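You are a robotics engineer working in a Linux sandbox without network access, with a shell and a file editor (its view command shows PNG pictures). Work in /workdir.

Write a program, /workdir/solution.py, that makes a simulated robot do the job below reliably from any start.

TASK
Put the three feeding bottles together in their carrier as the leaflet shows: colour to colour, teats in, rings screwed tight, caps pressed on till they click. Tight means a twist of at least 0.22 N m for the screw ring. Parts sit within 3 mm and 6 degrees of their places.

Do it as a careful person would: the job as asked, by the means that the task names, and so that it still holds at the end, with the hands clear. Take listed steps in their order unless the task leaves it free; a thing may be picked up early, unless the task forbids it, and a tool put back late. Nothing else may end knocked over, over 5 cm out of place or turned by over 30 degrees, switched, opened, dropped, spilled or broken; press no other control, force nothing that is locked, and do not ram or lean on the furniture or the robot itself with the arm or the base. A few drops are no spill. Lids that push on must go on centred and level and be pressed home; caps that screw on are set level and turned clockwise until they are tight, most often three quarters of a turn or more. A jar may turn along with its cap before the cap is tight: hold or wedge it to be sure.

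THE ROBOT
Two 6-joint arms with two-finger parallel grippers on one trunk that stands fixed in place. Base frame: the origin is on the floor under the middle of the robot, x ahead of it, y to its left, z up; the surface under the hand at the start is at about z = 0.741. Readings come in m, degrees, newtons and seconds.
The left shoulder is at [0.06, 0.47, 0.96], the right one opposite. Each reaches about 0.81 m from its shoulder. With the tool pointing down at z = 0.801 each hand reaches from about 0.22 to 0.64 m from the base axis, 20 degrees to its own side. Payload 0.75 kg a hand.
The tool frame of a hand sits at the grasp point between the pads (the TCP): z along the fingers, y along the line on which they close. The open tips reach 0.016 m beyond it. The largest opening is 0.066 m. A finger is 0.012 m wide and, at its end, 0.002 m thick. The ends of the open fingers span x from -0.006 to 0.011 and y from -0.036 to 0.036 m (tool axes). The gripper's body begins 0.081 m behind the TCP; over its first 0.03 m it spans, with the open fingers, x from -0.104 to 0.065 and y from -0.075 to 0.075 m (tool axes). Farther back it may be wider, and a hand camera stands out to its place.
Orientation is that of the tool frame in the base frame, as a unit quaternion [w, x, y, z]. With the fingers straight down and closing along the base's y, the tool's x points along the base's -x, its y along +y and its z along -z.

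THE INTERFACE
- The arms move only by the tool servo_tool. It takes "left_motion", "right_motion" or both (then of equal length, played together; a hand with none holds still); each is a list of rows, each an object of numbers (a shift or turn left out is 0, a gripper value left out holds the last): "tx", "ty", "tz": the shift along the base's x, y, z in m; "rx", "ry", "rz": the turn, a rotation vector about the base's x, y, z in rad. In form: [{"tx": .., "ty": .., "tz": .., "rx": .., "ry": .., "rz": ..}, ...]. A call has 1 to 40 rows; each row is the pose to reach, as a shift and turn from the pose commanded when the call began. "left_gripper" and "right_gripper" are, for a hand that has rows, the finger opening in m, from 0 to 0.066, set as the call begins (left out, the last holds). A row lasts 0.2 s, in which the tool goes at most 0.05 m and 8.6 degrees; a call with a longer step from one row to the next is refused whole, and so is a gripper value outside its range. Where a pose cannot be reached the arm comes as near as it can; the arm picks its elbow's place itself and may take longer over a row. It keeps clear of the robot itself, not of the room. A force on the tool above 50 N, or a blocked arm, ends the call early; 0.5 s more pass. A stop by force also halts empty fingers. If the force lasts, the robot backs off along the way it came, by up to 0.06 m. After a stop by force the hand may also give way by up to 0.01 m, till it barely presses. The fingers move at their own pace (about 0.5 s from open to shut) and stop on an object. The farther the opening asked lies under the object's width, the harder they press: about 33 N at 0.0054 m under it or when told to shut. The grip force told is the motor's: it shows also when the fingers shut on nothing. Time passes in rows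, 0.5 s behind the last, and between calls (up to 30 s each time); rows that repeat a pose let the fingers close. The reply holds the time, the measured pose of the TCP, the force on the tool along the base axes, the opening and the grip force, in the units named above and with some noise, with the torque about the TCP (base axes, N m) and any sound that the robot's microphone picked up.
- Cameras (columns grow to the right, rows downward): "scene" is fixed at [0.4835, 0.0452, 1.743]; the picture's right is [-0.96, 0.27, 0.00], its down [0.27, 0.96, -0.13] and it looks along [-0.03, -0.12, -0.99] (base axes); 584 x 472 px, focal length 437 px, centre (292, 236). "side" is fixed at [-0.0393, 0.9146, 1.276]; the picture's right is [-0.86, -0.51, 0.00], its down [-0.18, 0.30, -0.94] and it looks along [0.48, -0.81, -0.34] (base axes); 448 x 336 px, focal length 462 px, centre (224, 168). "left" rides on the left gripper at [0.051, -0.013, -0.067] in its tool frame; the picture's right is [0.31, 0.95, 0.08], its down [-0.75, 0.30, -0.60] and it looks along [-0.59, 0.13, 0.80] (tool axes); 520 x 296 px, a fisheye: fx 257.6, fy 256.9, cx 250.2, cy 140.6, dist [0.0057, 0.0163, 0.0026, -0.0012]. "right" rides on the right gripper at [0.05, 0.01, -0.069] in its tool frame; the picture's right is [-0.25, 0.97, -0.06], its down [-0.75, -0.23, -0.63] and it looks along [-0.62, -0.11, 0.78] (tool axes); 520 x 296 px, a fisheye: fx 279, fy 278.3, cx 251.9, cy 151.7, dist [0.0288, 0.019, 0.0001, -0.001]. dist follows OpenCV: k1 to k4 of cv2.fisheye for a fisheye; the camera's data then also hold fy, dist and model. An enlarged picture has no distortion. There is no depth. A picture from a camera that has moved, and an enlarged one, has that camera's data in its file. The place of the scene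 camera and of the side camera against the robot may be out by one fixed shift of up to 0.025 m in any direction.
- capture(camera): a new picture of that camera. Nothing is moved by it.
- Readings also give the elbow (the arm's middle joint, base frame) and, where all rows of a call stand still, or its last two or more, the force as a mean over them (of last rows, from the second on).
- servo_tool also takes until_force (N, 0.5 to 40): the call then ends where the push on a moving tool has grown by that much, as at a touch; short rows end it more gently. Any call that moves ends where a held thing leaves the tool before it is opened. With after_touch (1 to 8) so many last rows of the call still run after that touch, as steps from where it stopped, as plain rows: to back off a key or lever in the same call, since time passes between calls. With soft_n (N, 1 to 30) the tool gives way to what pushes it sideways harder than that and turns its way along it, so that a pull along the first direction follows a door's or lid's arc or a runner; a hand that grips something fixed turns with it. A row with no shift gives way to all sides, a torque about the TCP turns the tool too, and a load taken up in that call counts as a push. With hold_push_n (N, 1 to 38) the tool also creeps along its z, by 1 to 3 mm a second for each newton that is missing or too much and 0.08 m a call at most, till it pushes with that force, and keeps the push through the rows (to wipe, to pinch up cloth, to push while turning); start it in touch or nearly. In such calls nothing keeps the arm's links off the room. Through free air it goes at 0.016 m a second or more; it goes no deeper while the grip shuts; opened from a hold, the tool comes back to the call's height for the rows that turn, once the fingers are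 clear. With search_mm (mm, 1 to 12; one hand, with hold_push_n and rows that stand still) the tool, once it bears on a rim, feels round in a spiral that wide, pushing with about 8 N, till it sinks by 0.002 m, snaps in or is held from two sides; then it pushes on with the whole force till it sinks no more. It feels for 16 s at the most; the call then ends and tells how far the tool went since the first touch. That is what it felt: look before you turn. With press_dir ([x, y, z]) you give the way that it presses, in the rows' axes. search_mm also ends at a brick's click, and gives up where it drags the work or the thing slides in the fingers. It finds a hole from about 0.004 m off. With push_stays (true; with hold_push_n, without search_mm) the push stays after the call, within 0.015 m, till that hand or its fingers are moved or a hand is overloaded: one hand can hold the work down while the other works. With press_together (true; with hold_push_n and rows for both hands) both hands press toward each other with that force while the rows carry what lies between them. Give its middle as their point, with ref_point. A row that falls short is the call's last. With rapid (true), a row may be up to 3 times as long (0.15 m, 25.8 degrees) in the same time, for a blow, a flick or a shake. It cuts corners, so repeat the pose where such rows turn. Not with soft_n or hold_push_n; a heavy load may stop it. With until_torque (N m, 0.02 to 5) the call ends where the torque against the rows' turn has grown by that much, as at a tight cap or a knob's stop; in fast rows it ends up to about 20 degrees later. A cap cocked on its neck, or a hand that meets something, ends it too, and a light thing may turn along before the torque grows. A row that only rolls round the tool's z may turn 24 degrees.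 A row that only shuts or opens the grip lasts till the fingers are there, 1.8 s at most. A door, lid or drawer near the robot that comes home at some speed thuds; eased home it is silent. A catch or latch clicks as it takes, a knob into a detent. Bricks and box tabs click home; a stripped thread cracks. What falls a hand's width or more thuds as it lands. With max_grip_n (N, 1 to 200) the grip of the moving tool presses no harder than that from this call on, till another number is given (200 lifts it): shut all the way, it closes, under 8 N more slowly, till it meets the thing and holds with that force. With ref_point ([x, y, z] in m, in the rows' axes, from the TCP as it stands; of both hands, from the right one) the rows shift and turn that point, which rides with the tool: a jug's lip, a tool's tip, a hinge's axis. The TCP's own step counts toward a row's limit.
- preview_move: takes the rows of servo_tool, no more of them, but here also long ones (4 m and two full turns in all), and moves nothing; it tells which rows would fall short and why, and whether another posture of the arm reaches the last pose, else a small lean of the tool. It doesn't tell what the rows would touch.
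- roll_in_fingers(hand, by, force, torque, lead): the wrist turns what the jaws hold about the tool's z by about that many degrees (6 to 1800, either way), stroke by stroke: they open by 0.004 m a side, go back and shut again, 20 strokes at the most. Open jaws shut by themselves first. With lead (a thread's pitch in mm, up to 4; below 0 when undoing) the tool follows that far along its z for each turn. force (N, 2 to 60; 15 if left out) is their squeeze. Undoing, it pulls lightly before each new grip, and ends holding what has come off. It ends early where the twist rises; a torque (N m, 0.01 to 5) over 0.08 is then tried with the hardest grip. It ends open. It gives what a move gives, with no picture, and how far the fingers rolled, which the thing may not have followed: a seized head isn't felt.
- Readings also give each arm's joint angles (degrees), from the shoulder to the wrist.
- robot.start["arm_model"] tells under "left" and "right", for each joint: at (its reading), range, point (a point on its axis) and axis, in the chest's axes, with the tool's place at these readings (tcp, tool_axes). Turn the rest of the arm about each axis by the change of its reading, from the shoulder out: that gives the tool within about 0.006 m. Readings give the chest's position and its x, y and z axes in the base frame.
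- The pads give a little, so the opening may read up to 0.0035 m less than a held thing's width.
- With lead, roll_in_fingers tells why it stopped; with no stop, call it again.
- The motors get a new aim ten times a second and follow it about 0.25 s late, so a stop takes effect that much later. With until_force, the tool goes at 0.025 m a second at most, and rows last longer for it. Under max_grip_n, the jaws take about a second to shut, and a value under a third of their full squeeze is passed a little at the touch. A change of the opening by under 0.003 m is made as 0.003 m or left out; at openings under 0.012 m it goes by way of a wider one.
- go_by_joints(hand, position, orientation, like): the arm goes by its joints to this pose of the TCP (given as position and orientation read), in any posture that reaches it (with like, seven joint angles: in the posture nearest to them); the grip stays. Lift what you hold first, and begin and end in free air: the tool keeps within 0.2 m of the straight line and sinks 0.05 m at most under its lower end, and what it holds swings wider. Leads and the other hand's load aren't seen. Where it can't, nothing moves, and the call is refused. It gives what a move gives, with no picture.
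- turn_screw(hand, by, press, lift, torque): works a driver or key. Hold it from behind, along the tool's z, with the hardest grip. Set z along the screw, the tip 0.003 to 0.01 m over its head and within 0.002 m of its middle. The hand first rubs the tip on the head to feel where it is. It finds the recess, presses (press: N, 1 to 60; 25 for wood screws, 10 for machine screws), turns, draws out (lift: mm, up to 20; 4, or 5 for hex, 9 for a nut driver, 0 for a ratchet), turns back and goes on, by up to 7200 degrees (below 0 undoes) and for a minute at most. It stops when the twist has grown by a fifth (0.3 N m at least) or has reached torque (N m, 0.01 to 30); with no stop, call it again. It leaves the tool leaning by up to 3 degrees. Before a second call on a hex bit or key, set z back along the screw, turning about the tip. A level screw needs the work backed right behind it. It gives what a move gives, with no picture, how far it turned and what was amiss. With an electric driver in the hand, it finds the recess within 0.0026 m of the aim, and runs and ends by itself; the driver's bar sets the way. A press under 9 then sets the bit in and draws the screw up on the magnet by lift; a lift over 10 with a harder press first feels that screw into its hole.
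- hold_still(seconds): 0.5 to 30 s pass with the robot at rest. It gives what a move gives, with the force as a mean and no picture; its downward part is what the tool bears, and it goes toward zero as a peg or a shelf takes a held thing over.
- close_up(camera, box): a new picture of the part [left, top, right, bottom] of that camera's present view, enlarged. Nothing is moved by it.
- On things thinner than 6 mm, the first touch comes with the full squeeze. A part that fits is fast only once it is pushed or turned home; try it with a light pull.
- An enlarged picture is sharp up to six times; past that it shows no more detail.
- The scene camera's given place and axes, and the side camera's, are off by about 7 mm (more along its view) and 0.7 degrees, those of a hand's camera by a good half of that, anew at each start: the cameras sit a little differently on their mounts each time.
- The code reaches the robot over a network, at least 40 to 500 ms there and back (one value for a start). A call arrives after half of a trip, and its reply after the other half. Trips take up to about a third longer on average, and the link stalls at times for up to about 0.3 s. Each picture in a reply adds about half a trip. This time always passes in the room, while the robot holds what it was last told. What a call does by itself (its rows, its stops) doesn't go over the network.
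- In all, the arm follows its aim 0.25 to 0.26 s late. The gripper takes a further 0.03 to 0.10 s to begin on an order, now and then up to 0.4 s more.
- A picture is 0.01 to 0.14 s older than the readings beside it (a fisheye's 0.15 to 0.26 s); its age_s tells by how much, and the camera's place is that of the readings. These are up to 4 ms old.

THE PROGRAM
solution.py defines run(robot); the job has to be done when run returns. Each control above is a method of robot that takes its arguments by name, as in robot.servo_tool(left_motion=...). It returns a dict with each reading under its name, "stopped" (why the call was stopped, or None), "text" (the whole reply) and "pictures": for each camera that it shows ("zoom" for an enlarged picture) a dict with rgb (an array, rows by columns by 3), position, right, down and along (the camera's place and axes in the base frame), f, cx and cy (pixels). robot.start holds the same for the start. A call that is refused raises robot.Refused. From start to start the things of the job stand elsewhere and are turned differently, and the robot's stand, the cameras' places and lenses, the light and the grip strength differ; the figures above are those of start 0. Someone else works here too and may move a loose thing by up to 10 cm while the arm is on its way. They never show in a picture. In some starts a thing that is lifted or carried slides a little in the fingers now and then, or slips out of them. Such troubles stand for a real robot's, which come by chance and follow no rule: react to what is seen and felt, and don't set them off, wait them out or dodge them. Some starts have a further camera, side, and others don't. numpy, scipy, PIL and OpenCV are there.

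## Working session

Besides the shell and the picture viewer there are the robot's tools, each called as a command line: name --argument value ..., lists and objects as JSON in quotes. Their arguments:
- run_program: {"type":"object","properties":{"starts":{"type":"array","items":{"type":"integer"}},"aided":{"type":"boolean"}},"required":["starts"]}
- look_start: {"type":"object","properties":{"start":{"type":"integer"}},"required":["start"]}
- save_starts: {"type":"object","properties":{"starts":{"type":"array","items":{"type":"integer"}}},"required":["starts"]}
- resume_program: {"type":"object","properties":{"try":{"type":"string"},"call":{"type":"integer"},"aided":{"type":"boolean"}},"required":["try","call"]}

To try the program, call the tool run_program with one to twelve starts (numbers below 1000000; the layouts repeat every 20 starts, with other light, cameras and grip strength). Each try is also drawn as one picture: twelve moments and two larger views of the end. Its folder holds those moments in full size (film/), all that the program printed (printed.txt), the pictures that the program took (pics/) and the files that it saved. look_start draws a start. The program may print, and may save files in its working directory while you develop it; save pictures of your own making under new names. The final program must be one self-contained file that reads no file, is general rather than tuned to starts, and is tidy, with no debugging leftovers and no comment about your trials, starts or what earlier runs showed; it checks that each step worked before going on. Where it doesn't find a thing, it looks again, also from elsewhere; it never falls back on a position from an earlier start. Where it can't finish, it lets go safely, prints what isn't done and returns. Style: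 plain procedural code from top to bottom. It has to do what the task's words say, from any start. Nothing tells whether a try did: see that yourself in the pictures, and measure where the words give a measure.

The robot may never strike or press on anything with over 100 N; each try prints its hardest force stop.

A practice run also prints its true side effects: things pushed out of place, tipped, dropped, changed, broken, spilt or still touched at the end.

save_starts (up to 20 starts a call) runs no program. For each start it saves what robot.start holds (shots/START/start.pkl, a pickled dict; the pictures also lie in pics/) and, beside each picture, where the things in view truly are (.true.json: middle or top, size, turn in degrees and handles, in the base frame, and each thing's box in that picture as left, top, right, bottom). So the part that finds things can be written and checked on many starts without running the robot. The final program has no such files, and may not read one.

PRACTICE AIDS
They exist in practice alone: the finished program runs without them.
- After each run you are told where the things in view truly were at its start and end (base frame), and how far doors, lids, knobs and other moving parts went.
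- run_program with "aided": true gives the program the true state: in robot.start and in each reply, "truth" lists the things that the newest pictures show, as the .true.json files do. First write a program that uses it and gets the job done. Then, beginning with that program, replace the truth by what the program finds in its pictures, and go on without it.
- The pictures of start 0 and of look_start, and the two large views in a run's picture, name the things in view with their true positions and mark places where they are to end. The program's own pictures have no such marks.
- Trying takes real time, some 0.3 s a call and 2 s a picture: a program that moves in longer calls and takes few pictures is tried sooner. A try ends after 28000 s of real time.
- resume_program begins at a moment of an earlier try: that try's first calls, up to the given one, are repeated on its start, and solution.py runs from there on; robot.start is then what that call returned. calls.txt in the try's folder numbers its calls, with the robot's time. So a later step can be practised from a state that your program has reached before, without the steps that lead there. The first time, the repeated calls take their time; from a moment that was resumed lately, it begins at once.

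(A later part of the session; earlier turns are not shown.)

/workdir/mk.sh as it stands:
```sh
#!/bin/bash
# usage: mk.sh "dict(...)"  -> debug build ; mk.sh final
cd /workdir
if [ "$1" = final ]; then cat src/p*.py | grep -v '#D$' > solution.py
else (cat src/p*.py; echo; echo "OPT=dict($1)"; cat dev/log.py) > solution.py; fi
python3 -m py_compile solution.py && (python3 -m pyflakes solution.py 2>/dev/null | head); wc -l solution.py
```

run_program --starts '[3011]'

```text
start 3011: the program ran to its end; ended at 1752 s after 850 calls; force stops 0; side effects: none; picture: runs/064_start3011/film.png
truly, at the start (base frame, m): bottle carrier middle [0.517, 0.031, 0.75], turned 100.0 degrees; feeding bottle middle [0.56, 0.354, 0.783], turned 167.0 degrees; bottle teat middle [0.459, 0.222, 0.756], turned -171.0 degrees; feeding bottle middle [0.419, 0.334, 0.783], turned 83.0 degrees; bottle teat middle [0.511, 0.271, 0.756], turned -32.0 degrees; feeding bottle middle [0.486, 0.338, 0.783], turned -16.0 degrees; bottle teat middle [0.609, 0.271, 0.756], turned 22.0 degrees; screw ring middle [0.504, -0.214, 0.746], turned 59.0 degrees; teat cap middle [0.656, -0.299, 0.754], turned 18.0 degrees; screw ring middle [0.653, -0.19, 0.746], turned -179.0 degrees; teat cap middle [0.499, -0.296, 0.754], turned 1.0 degrees; screw ring middle [0.564, -0.186, 0.746], turned -56.0 degrees; teat cap middle [0.568, -0.282, 0.754], turned -161.0 degrees; bottle drying tray middle [0.508, 0.303, 0.738], turned -73.0 degrees
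truly, at the end (base frame, m): bottle carrier middle [0.288, -0.018, 0.75], turned 93.0 degrees; feeding bottle middle [0.292, -0.094, 0.787], turned 92.0 degrees; bottle teat middle [0.284, 0.058, 0.849], turned 167.0 degrees; feeding bottle middle [0.288, -0.018, 0.787], turned 2.0 degrees; bottle teat middle [0.289, -0.019, 0.849], turned 151.0 degrees; feeding bottle middle [0.285, 0.058, 0.787], turned -88.0 degrees; bottle teat middle [0.291, -0.094, 0.849], turned -29.0 degrees; screw ring middle [0.292, -0.094, 0.835], turned -44.0 degrees; teat cap middle [0.292, -0.094, 0.858], turned 49.0 degrees; screw ring middle [0.288, -0.018, 0.835], turned 94.0 degrees; teat cap middle [0.288, -0.018, 0.858], turned 67.0 degrees; screw ring middle [0.285, 0.058, 0.835], turned -171.0 degrees; teat cap middle [0.285, 0.058, 0.858], turned -97.0 degrees; bottle drying tray middle [0.507, 0.302, 0.738], turned -73.0 degrees
Setback: the pink teat doesn't go down to its place
All three bottles are put together.
```

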